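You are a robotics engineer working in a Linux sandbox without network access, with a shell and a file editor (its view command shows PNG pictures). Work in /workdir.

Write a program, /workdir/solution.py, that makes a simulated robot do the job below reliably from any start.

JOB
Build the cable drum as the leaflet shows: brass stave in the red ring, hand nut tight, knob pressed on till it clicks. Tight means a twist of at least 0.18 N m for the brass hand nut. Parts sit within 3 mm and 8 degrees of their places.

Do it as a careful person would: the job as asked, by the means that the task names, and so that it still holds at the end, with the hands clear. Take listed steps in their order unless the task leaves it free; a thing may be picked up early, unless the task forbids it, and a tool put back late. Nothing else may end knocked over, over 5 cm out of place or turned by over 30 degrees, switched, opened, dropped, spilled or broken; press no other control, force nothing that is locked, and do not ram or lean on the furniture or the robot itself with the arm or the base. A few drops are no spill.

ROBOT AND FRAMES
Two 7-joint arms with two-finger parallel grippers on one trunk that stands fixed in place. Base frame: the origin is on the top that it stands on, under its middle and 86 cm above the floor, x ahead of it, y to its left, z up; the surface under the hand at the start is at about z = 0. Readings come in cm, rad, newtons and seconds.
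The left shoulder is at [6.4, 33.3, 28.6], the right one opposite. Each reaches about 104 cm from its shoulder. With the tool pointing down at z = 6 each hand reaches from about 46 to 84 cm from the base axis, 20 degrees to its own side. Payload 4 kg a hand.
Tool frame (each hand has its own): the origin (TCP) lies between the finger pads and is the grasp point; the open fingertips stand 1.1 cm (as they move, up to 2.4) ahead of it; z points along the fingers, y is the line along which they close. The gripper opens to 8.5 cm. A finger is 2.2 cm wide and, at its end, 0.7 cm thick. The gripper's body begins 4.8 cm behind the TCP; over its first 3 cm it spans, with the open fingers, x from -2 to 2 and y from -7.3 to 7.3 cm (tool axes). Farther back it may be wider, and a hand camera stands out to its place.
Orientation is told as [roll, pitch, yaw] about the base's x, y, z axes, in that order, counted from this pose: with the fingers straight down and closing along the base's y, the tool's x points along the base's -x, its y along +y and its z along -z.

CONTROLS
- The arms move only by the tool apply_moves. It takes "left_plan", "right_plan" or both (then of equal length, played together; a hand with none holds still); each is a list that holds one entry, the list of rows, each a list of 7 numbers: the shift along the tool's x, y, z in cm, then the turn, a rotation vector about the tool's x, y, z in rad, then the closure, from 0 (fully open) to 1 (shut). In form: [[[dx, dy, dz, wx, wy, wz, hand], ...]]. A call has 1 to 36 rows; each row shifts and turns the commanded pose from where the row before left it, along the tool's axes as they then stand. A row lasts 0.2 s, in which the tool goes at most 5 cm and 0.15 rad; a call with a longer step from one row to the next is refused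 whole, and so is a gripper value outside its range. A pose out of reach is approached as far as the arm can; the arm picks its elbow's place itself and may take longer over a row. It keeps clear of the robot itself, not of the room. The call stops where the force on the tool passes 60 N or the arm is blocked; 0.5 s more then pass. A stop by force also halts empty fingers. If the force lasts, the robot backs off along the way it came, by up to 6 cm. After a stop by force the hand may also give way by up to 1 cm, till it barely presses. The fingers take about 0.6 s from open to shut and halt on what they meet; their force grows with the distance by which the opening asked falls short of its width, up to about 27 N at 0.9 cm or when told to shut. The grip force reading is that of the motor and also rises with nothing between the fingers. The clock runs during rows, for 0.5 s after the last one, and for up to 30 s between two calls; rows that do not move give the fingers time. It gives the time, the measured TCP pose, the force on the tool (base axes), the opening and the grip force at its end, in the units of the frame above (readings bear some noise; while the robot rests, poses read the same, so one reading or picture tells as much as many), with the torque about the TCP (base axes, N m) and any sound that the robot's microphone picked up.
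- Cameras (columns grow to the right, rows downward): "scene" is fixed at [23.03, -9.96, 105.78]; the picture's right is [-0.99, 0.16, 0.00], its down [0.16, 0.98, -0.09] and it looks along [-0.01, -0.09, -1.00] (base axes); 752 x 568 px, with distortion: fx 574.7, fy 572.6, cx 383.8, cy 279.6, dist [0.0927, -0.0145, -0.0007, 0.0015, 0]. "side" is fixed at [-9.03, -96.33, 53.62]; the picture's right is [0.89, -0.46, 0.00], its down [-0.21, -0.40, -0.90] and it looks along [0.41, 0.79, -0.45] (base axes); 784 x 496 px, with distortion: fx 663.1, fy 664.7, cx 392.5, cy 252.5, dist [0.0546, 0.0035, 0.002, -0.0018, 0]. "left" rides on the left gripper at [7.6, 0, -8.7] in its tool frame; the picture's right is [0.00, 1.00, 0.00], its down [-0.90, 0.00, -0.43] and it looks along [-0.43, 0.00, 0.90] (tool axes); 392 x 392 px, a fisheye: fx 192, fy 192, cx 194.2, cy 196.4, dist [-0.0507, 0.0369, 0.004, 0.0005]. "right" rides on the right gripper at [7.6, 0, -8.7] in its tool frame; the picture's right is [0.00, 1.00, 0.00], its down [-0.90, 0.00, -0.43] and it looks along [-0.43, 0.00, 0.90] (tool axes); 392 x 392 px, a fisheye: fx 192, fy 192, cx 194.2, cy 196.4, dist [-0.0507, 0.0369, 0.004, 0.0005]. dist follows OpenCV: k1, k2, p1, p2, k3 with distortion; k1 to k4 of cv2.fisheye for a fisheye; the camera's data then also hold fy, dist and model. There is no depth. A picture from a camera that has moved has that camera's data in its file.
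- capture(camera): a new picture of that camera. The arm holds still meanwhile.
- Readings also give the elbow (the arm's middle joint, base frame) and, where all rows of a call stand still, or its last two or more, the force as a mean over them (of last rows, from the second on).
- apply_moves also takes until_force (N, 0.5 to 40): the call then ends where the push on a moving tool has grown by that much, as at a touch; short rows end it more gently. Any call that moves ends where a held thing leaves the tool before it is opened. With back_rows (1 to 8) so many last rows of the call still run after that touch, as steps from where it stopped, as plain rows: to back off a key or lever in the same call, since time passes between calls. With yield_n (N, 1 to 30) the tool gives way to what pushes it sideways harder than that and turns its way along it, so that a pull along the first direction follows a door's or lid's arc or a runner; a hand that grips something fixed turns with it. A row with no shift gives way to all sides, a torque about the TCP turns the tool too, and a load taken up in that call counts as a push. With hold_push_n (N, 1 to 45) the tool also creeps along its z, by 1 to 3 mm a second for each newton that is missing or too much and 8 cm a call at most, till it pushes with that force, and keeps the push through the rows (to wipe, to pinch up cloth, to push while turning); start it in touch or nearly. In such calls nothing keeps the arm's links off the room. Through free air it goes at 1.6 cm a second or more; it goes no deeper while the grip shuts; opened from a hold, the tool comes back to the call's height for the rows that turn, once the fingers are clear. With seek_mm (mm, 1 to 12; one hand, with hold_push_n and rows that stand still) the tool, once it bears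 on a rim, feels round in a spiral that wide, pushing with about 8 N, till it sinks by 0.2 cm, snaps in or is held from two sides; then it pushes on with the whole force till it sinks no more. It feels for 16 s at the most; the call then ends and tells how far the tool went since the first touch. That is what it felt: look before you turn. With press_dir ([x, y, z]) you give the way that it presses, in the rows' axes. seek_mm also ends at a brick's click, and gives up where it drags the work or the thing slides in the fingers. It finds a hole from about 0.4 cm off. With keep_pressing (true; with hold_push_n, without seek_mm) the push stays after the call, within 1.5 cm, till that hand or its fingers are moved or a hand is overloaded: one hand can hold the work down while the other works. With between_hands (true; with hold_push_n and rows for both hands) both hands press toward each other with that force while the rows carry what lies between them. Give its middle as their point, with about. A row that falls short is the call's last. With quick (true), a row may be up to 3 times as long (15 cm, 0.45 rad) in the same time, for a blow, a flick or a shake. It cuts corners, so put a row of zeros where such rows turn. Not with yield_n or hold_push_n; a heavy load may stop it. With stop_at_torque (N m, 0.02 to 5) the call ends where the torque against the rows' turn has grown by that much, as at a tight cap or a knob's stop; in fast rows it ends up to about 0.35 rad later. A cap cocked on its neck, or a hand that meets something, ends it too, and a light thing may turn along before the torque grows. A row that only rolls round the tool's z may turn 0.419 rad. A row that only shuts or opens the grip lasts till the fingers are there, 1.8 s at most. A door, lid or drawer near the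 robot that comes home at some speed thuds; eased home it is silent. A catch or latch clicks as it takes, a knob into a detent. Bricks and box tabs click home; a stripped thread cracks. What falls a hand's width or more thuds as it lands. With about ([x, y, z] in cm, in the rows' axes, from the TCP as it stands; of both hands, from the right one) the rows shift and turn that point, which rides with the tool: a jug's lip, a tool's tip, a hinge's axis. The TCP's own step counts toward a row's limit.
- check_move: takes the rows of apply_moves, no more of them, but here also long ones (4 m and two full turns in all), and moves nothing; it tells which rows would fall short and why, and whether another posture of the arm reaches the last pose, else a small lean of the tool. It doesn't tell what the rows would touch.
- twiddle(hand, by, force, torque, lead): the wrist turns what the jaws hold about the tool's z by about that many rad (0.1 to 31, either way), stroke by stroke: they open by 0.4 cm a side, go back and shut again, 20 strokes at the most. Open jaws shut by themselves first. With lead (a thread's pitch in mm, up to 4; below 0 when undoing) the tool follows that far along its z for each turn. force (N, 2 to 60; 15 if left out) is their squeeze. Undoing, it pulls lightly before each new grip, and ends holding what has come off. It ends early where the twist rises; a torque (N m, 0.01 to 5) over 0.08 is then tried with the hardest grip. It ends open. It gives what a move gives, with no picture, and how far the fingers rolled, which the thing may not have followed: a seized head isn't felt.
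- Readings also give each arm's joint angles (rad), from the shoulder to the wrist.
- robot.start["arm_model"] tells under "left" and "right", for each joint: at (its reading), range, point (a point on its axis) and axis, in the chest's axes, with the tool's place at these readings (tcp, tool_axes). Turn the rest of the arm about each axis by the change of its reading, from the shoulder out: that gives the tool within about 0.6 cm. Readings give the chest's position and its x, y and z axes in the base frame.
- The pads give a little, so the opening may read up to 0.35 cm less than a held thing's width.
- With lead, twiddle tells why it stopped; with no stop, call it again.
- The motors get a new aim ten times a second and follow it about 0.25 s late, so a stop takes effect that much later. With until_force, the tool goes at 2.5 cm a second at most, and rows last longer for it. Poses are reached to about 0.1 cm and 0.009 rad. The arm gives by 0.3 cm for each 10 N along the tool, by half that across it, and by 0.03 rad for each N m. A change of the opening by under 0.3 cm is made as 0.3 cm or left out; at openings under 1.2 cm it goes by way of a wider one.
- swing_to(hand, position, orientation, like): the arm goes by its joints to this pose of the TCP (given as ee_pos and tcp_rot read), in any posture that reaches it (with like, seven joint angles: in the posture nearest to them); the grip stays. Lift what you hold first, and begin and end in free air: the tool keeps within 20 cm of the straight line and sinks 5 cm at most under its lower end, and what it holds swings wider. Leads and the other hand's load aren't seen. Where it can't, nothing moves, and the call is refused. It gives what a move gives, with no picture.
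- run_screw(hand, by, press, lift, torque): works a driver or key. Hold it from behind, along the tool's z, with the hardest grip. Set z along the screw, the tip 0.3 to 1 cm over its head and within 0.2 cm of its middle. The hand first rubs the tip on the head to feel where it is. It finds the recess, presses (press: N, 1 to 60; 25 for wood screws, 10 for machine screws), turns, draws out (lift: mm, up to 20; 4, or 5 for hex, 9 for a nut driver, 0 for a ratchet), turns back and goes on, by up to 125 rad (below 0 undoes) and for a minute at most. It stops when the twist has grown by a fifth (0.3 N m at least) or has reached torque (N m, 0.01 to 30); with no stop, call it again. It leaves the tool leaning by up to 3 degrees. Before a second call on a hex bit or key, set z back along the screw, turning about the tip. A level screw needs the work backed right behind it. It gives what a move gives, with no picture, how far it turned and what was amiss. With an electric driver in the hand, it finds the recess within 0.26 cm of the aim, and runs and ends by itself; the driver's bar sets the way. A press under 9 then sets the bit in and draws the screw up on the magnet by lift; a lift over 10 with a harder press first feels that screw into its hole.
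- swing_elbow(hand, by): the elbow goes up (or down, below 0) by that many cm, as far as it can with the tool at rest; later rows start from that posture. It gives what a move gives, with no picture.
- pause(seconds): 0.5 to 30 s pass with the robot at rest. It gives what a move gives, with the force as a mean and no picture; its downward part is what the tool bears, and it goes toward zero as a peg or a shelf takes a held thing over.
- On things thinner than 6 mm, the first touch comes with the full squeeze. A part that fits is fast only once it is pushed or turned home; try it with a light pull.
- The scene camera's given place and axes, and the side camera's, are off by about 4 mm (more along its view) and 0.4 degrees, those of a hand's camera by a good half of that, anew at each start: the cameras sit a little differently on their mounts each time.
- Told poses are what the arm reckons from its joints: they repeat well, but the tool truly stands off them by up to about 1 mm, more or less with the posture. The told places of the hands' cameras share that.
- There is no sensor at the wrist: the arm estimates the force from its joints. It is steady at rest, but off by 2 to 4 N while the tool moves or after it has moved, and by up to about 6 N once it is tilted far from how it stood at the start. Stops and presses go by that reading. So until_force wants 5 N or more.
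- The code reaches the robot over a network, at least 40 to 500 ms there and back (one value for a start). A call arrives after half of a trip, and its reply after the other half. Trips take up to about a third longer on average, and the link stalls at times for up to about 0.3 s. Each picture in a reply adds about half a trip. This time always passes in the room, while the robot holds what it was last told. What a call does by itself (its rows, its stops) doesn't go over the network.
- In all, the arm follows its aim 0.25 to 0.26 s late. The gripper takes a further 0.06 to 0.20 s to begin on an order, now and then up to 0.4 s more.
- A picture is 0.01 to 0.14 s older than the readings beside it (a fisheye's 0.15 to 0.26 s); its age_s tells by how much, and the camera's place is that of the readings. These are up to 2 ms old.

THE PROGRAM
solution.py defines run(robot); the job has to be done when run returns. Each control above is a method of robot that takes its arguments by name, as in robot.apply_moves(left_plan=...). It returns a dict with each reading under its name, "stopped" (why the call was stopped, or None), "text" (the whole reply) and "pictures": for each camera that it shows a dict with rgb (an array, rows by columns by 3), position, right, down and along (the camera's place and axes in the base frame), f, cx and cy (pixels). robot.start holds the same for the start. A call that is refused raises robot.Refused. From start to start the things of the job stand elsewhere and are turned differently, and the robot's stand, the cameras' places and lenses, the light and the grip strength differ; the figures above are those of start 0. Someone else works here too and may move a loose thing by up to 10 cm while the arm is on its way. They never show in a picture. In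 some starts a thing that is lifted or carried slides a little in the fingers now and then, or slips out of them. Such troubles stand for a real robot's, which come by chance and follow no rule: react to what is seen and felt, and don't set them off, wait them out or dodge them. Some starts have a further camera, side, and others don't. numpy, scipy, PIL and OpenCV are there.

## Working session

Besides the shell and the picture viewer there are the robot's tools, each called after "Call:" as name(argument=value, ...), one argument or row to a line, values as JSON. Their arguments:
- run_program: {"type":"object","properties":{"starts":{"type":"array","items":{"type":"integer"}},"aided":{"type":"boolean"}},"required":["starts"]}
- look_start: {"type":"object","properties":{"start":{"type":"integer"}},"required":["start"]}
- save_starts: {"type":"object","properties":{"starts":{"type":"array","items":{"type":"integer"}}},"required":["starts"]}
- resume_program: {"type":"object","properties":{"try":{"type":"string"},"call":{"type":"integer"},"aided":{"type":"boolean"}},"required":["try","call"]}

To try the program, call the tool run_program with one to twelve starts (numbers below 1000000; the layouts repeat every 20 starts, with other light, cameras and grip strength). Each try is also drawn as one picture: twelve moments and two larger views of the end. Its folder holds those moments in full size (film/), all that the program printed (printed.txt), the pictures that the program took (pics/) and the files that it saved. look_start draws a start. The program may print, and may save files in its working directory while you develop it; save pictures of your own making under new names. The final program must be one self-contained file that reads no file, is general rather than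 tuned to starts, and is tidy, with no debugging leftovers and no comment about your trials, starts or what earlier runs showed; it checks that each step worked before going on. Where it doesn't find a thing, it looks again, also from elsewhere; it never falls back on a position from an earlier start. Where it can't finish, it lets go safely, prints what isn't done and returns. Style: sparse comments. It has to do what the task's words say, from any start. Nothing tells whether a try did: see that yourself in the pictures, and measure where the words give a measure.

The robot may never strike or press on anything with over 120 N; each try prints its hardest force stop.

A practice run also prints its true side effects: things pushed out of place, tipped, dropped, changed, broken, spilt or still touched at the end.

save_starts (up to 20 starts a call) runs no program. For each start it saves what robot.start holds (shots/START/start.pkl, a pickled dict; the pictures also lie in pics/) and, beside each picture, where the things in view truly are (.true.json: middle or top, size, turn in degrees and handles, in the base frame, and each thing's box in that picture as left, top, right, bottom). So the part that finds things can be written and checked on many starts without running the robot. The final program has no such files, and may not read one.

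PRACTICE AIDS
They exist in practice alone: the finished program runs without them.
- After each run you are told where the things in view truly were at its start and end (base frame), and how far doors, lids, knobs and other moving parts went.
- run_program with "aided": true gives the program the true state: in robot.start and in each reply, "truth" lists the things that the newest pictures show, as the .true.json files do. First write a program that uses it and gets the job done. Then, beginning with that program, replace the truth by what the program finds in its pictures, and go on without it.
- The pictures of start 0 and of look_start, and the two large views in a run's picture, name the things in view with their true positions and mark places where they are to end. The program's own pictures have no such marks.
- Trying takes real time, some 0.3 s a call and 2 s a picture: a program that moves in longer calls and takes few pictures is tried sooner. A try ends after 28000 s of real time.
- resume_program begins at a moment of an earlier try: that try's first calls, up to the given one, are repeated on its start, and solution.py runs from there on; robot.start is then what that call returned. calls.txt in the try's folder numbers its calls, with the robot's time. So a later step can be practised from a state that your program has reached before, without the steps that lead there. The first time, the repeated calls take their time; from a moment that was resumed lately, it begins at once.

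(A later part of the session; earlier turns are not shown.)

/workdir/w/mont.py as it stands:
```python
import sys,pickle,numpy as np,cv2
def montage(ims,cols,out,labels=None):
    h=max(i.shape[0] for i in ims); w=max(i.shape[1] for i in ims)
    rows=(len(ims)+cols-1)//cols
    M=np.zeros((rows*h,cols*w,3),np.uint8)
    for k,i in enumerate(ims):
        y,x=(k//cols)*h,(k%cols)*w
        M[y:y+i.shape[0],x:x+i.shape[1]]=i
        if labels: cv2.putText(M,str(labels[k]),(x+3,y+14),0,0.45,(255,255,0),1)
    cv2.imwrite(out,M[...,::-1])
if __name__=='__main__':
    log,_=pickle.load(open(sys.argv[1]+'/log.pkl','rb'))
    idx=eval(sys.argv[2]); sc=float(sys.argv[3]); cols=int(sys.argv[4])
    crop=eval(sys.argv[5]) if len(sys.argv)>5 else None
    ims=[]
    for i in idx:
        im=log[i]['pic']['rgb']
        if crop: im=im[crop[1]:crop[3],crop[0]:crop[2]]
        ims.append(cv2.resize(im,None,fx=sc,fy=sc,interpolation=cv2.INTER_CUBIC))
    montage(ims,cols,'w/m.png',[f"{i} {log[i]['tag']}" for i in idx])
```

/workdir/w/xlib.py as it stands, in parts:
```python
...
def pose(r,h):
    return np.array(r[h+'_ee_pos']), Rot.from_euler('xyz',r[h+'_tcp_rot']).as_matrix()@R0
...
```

View /workdir/w/m1.png

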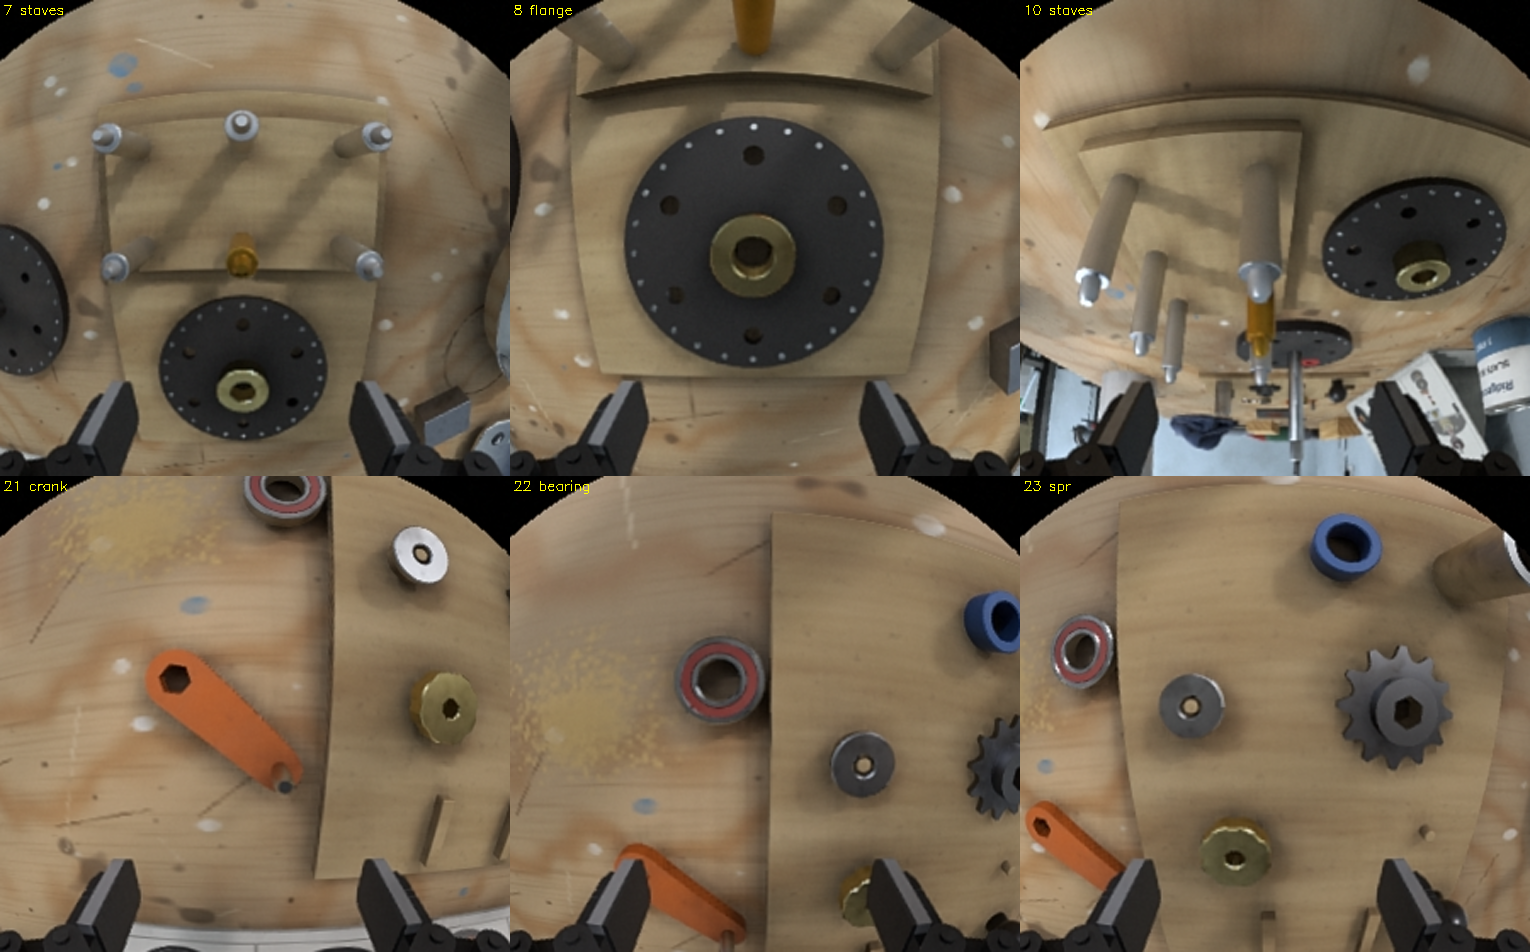

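View /workdir/w/m.png

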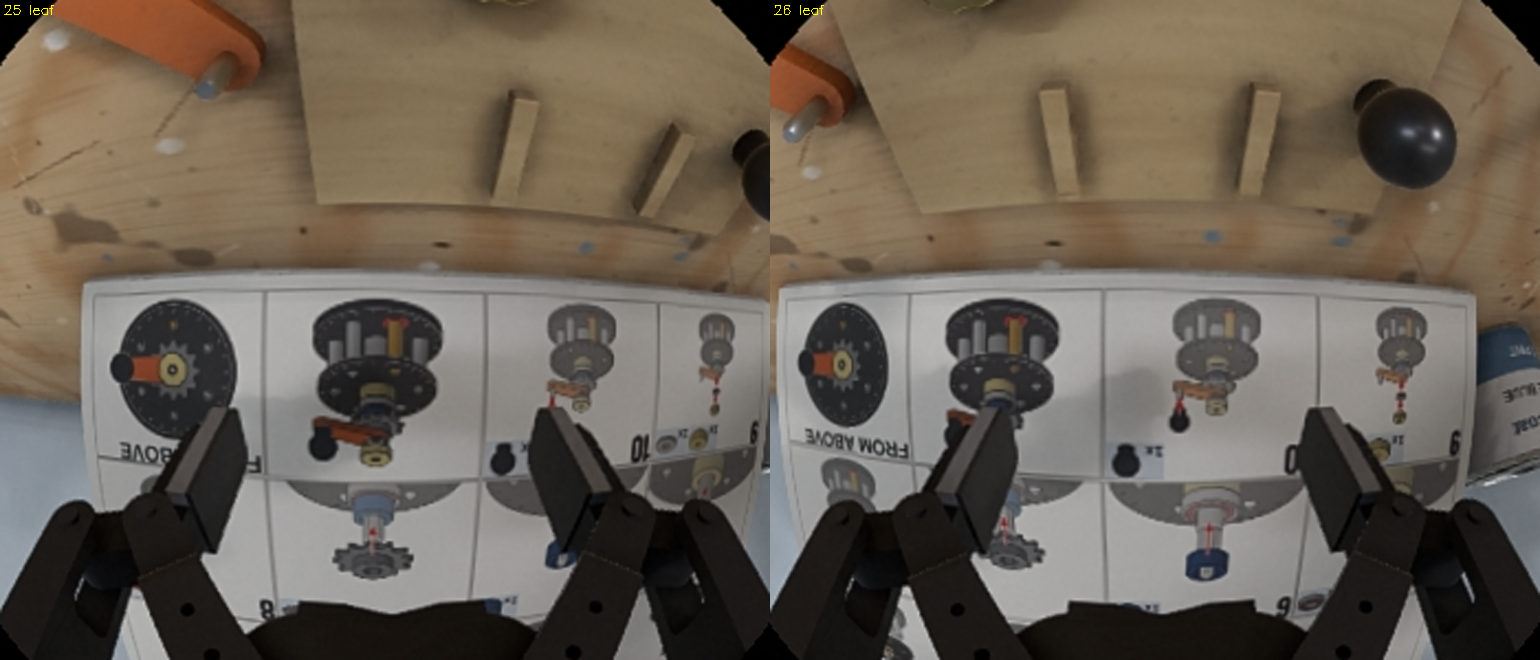

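```bash
cd /workdir; cat > w/k1.py <<'E'
import pickle,sys,numpy as np
sys.path.insert(0,'w')
from xlib import *
np.set_printoptions(precision=3,suppress=True,linewidth=200)
log,mv=pickle.load(open('runs/004_start0/log.pkl','rb'))
st=pickle.load(open('shots/0/start.pkl','rb'))
def fk(m,q):
    T=np.eye(4)
    for i in range(7):
        R=Rot.from_rotvec(np.array(m['axis'][i])/np.linalg.norm(m['axis'][i])*(q[i]-m['at'][i])).as_matrix()
        A=np.eye(4);A[:3,:3]=R;A[:3,3]=m['point'][i]-R@m['point'][i]
        T=T@A
    return T[:3,:3]@m['tcp']+T[:3,3]+[0,0,28.58],T[:3,:3]@np.array(m['tool_axes']).T
for l in log:
    h=l['cam']
    if h not in('left','right'): continue
    p,R=pose(l['r'],h); c=l['pic']
    Rc=np.array([c['right'],c['down'],c['along']]).T
    pf,Rf=fk(st['arm_model'][h],l['r'][h+'_joint angles'])
    print(h[0],R.T@(c['position']-p),Rot.from_matrix(R.T@Rc).as_euler('xyz'),'fk',pf-p,Rot.from_matrix(Rf@R.T).as_rotvec(),c['age_s'])
for s in range(20):
    st=pickle.load(open(f'shots/{s}/start.pkl','rb'))
    o=[]
    for h in('left','right'):
        p,R=pose(st,h); c=st['pictures'][h]; o.append(R.T@(c['position']-p))
    print(s,o,c['cx'],c['cy'],c['dist'])
E
python3 w/k1.py
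```

```text
l [ 7.527  0.021 -8.695] [-0.446 -0.     1.573] fk [-0.009 -0.027 -0.014] [ 0.    -0.    -0.001] 0.178
l [ 7.46  0.   -8.74] [-0.444  0.002  1.57 ] fk [ 0.018  0.036 -0.012] [ 0.001 -0.001 -0.001] 0.168
l [ 7.463  0.04  -8.695] [-0.444  0.003  1.569] fk [-0.076  0.03  -0.037] [ 0.002  0.002 -0.   ] 0.19
l [ 7.435 -0.037 -8.72 ] [-0.44   0.004  1.572] fk [-0.028 -0.038 -0.032] [ 0.001  0.002 -0.002] 0.184
l [ 7.551  0.077 -8.688] [-0.445 -0.     1.572] fk [-0.016  0.006  0.025] [ 0.     0.    -0.002] 0.175
l [ 7.572  0.121 -8.7  ] [-0.443 -0.     1.569] fk [-0.007 -0.034 -0.045] [-0.001 -0.    -0.001] 0.181
l [ 7.601  0.1   -8.723] [-0.445  0.001  1.57 ] fk [-0.081  0.024 -0.01 ] [-0.001  0.    -0.003] 0.169
l [ 7.488  0.07  -8.715] [-0.444  0.002  1.572] fk [0.025 0.047 0.01 ] [ 0.001 -0.001  0.   ] 0.185
l [ 7.516  0.008 -8.718] [-0.446  0.002  1.57 ] fk [-0.06  -0.021 -0.03 ] [0.001 0.    0.   ] 0.191
l [ 7.496 -0.033 -8.708] [-0.443  0.001  1.571] fk [ 0.03  -0.013  0.02 ] [-0.001  0.     0.   ] 0.168
l [ 7.564  0.109 -8.681] [-0.442 -0.001  1.569] fk [ 0.037 -0.043  0.002] [-0.  0.  0.] 0.181
l [ 7.555  0.088 -8.688] [-0.444 -0.     1.571] fk [0.061 0.007 0.024] [-0.    -0.001 -0.   ] 0.194
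l [ 7.555  0.088 -8.688] [-0.444 -0.     1.571] fk [ 0.022 -0.04   0.023] [-0.    -0.001 -0.002] 0.181
l [ 7.555  0.088 -8.688] [-0.444 -0.     1.571] fk [ 0.022 -0.04   0.023] [-0.    -0.001 -0.002] 0.168
l [ 7.555  0.088 -8.688] [-0.444 -0.001  1.571] fk [ 0.022 -0.04   0.023] [-0.    -0.001 -0.002] 0.185
l [ 7.555  0.088 -8.688] [-0.444 -0.     1.571] fk [ 0.022 -0.04   0.023] [-0.    -0.001 -0.002] 0.162
r [ 7.607  0.    -8.735] [-0.446  0.002  1.57 ] fk [-0.006  0.021  0.017] [ 0.    -0.    -0.002] 0.177
r [ 7.555 -0.067 -8.74 ] [-0.441  0.004  1.57 ] fk [ 0.03   0.007 -0.035] [0.001 0.001 0.001] 0.19
r [ 7.64  -0.098 -8.74 ] [-0.444  0.004  1.57 ] fk [-0.015 -0.034 -0.026] [-0.001  0.001  0.001] 0.169
r [ 7.635 -0.002 -8.76 ] [-0.447  0.004  1.571] fk [0.026 0.046 0.014] [ 0.001 -0.001  0.001] 0.191
r [ 7.557 -0.018 -8.752] [-0.443 -0.     1.574] fk [0.01  0.002 0.003] [ 0.     0.001 -0.002] 0.162
r [ 7.585 -0.075 -8.783] [-0.443  0.004  1.571] fk [-0.035  0.042  0.013] [0.    0.001 0.002] 0.171
r [ 7.605 -0.041 -8.744] [-0.443  0.001  1.572] fk [ 0.018 -0.083 -0.023] [-0.     0.001 -0.003] 0.162
0 [array([ 7.46, -0.02, -8.71]), array([ 7.61, -0.04, -8.71])] 194.2 196.4 [-0.051  0.037  0.004  0.001]
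1 [array([ 7.61,  0.08, -8.71]), array([ 7.55 , -0.013, -8.73 ])] 194.2 196.4 [-0.051  0.037  0.004  0.001]
2 [array([ 7.537,  0.093, -8.725]), array([ 7.53 , -0.035, -8.73 ])] 194.2 196.4 [-0.051  0.037  0.004  0.001]
3 [array([ 7.61 , -0.095, -8.71 ]), array([ 7.59,  0.06, -8.73])] 194.2 196.4 [-0.051  0.037  0.004  0.001]
4 [array([ 7.71,  0.02, -8.7 ]), array([ 7.482,  0.052, -8.775])] 194.2 196.4 [-0.051  0.037  0.004  0.001]
5 [array([ 7.42,  0.03, -8.72]), array([ 7.583, -0.047, -8.735])] 194.2 196.4 [-0.051  0.037  0.004  0.001]
6 [array([ 7.58, -0.13, -8.73]), array([ 7.62,  0.05, -8.78])] 194.2 196.4 [-0.051  0.037  0.004  0.001]
7 [array([ 7.69 , -0.078, -8.72 ]), array([ 7.512,  0.1  , -8.755])] 194.2 196.4 [-0.051  0.037  0.004  0.001]
8 [array([ 7.662, -0.075, -8.725]), array([ 7.54,  0.12, -8.74])] 194.2 196.4 [-0.051  0.037  0.004  0.001]
9 [array([ 7.44 ,  0.048, -8.72 ]), array([ 7.602, -0.058, -8.765])] 194.2 196.4 [-0.051  0.037  0.004  0.001]
10 [array([ 7.68 , -0.065, -8.72 ]), array([ 7.56 ,  0.042, -8.75 ])] 194.2 196.4 [-0.051  0.037  0.004  0.001]
11 [array([ 7.48, -0.09, -8.7 ]), array([ 7.66,  0.01, -8.74])] 194.2 196.4 [-0.051  0.037  0.004  0.001]
12 [array([ 7.703, -0.015, -8.715]), array([ 7.52,  0.07, -8.76])] 194.2 196.4 [-0.051  0.037  0.004  0.001]
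13 [array([ 7.513, -0.055, -8.715]), array([ 7.595,  0.02 , -8.75 ])] 194.2 196.4 [-0.051  0.037  0.004  0.001]
14 [array([ 7.72 ,  0.065, -8.72 ]), array([ 7.5 ,  0.02, -8.74])] 194.2 196.4 [-0.051  0.037  0.004  0.001]
15 [array([ 7.49, -0.08, -8.73]), array([ 7.66, -0.02, -8.74])] 194.2 196.4 [-0.051  0.037  0.004  0.001]
16 [array([ 7.508, -0.102, -8.755]), array([ 7.66,  0.01, -8.74])] 194.2 196.4 [-0.051  0.037  0.004  0.001]
17 [array([ 7.51,  0.09, -8.71]), array([ 7.577, -0.055, -8.695])] 194.2 196.4 [-0.051  0.037  0.004  0.001]
18 [array([ 7.61,  0.11, -8.7 ]), array([ 7.521, -0.078, -8.757])] 194.2 196.4 [-0.051  0.037  0.004  0.001]
19 [array([ 7.67, -0.08, -8.72]), array([ 7.57,  0.1 , -8.73])] 194.2 196.4 [-0.051  0.037  0.004  0.001]
```

```bash
cd /workdir; mkdir -p src
cat > w/v0.py <<'E'
import pickle,sys,numpy as np,cv2
sys.path.insert(0,'w')
from xlib import *
from scipy.optimize import least_squares
np.set_printoptions(precision=3,suppress=True,linewidth=200)
def proj(c,pic):
    k=pic['dist']
    if pic['model']=='fisheye':
        r=np.hypot(c[...,0],c[...,1])+1e-9; t=np.arctan2(r,c[...,2]); t2=t*t
        s=t*(1+t2*(k[0]+t2*(k[1]+t2*(k[2]+t2*k[3]))))/r
        x,y=c[...,0]*s,c[...,1]*s
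    else:
        a,b=c[...,0]/c[...,2],c[...,1]/c[...,2]; r2=a*a+b*b; s=1+r2*(k[0]+r2*(k[1]+r2*k[4]))
        x=a*s+2*k[2]*a*b+k[3]*(r2+2*a*a); y=b*s+k[2]*(r2+2*b*b)+2*k[3]*a*b
    return np.stack([pic['f']*x+pic['cx'],pic['fy']*y+pic['cy']],-1)
def campose(pic):
    R=np.array([pic['right'],pic['down'],pic['along']],float).T
    u,_,v=np.linalg.svd(R); return np.array(pic['position'],float),u@v
def ortho(pic,C,R,o,ex,ey,size,res):
    g=np.arange(-size,size,res)+res/2
    P=np.array(o)+g[None,:,None]*np.array(ex)+g[:,None,None]*np.array(ey)
    uv=proj((P-C)@R,pic).astype(np.float32)
    return cv2.remap(pic['rgb'],uv[...,0],uv[...,1],cv2.INTER_CUBIC)
E
cat > w/c1.py <<'E'
from v0 import *
log,mv=pickle.load(open('runs/004_start0/log.pkl','rb'))
from scipy.ndimage import map_coordinates
# blobs: dark holes and bright dots of the base
def feats(par):
    x,y,z,yaw,rh,rd,ph=par
    a=yaw+np.pi/2+np.arange(6)*np.pi/3; b=yaw+ph+np.arange(24)*np.pi/12
    return np.r_[np.c_[x+rh*np.cos(a),y+rh*np.sin(a),np.full(6,z)],np.c_[x+rd*np.cos(b),y+rd*np.sin(b),np.full(24,z)]]
idx=[0,1,2,3,4,5,6]
CAM=Rot.from_euler('xyz',[-0.4437,0,np.pi/2]).as_matrix()
def cam(l,he,mode):
    if mode=='cam': C,R=campose(l['pic'])
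    else:
        p,Rt=pose(l['r'],l['cam']); C,R=p+Rt@[7.58,0,-8.73],Rt@CAM
    return C+R@he[:3],R@Rot.from_rotvec(he[3:]).as_matrix()
for mode in('cam','tool'):
  par=np.array([32.2,-15.1,1.2,np.radians(31),4.3,6.0,0.]);he=np.zeros(6)
  for it in range(5):
    obs=[]
    for i in idx:
        l=log[i];C,R=cam(l,he,mode);F=feats(par);uv=proj((F-C)@R,l['pic'])
        g=l['pic']['rgb'][...,0].astype(np.float32)
        for k,u in enumerate(uv):
            if not(10<u[0]<380 and 10<u[1]<380) or (it<2 and k>=6): continue
            d=np.linalg.norm(F[k]-C); rad=192/d*(0.42 if k<6 else .12)
            gg=cv2.GaussianBlur(g,(0,0),rad*.7)-cv2.GaussianBlur(g,(0,0),rad*1.2+.3)
            if k<6: gg=-gg
            w=5 if it<2 else 2
            x0,y0=int(round(u[0])),int(round(u[1])); s=gg[y0-w:y0+w+1,x0-w:x0+w+1]
            a,b=np.unravel_index(s.argmax(),s.shape)
            if s.max()<2.5 or a in(0,2*w) or b in(0,2*w): continue
            dx=.5*(s[a,b-1]-s[a,b+1])/(s[a,b-1]-2*s[a,b]+s[a,b+1]);dy=.5*(s[a-1,b]-s[a+1,b])/(s[a-1,b]-2*s[a,b]+s[a+1,b])
            obs.append((i,k,x0-w+b+dx,y0-w+a+dy))
    obs=np.array(obs)
    def res(v):
        F=feats(v[:7]);out=[]
        for i in idx:
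            o=obs[obs[:,0]==i];C,R=cam(log[i],v[7:],mode)
            out.append((proj((F[o[:,1].astype(int)]-C)@R,log[i]['pic'])-o[:,2:]).ravel())
        return np.r_[np.concatenate(out),v[7:10]/3,v[10:]/.05,(v[4:7]-par[4:7])*.01]
    s=least_squares(res,np.r_[par,he],loss='cauchy',f_scale=.3);par,he=s.x[:7],s.x[7:]
  r=s.fun[:2*len(obs)].reshape(-1,2)
  print(mode,par,he,len(obs),np.median(np.abs(r)))
  for i in idx: print(i,np.median(r[obs[:,0]==i],0),np.median(np.abs(r[obs[:,0]==i])))
E
cd /workdir; PYTHONPATH=w python3 w/c1.py
```

```text
Traceback (most recent call last):
  File "/workdir/w/c1.py", line 1, in <module>
    from v0 import *
  File "/workdir/w/v0.py", line 1, in <module>
    import pickle,sys,numpy as np,cv2
ModuleNotFoundError: No module named 'cv2'
```

```bash
cd /workdir; echo $PYTHONPATH; python3 w/c1.py
```

```text
cam [ 32.259 -15.037   1.093   0.536   4.22    6.022  -0.   ] [-0.069 -0.12  -0.033 -0.011  0.008  0.004] 190 0.16068708946586696
0 [ 0.104 -0.085] 0.11511199867600652
1 [ 0.196 -0.119] 0.18431831004667742
2 [-0.158  0.069] 0.1361316249544302
3 [-0.197  0.216] 0.20558333317276833
4 [0.029 0.02 ] 0.09718760575592
5 [ 0.007 -0.062] 0.22819337110890103
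6 [-0.068  0.205] 0.20854546527436923
tool [ 32.234 -15.028   1.235   0.534   4.198   5.993   0.   ] [ 0.059 -0.02   0.001 -0.01   0.004  0.003] 191 0.12889233369790531
0 [ 0.024 -0.122] 0.1223764959755087
1 [0.164 0.146] 0.14696247553587227
2 [-0.049 -0.011] 0.08412785305333159
3 [-0.093 -0.042] 0.11604917551223082
4 [-0.02   0.003] 0.0977808044857369
5 [ 0.122 -0.   ] 0.17437621895145128
6 [-0.18   0.076] 0.2486223215572636
```

```bash
cd /workdir; cat > w/o1.py <<'E'
from v0 import *
from mont import montage
log,mv=pickle.load(open('runs/004_start0/log.pkl','rb'))
CAM=Rot.from_euler('xyz',[-0.4437,0,np.pi/2]).as_matrix()
HE={'left':np.array([0.059,-0.02,0.001,-0.01,0.004,0.003]),'right':np.zeros(6)}
def cam(l):
    he=HE[l['cam']]
    p,Rt=pose(l['r'],l['cam']); C,R=p+Rt@[7.58,0,-8.73],Rt@CAM
    return C+R@he[:3],R@Rot.from_rotvec(he[3:]).as_matrix()
def O(i,o,ex,ey,size=3,res=.0125):
    im=ortho(log[i]['pic'],*cam(log[i]),o,ex,ey,size,res).copy()
    im=(255*(im/255.)**.75).astype(np.uint8)
    n=im.shape[0]
    for k in np.arange(-size,size+.01,.5):
        u=int(round(n/2+k/res)); L=14 if abs(k-round(k))<.01 else 7
        for b in (0,n//2-L//2,n-L):
            if b!=n//2-L//2: im[b:b+L,max(u-1,0):u]=(0,255,0); im[max(u-1,0):u,b:b+L]=(0,255,0)
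    return im
X,Y,Z=np.eye(3)
if __name__=='__main__':
    ims=[O(6,[32.23,-15.03,12.2],X,-Z),O(10,[28.6,10.3,5],X,-Z),O(8,[38.1,4.5,3.2],X,-Y),O(23,[29.1,-33.5,1.6],X,-Y),O(24,[35.6,-40.5,2.6],X,-Y),O(21,[37.1,-49.9,.8],[.682,.731,0],[.731,-.682,0],4.5,.01875)]
    montage(ims,3,'w/m.png')
E
python3 w/o1.py
```

```text
(no output)
```

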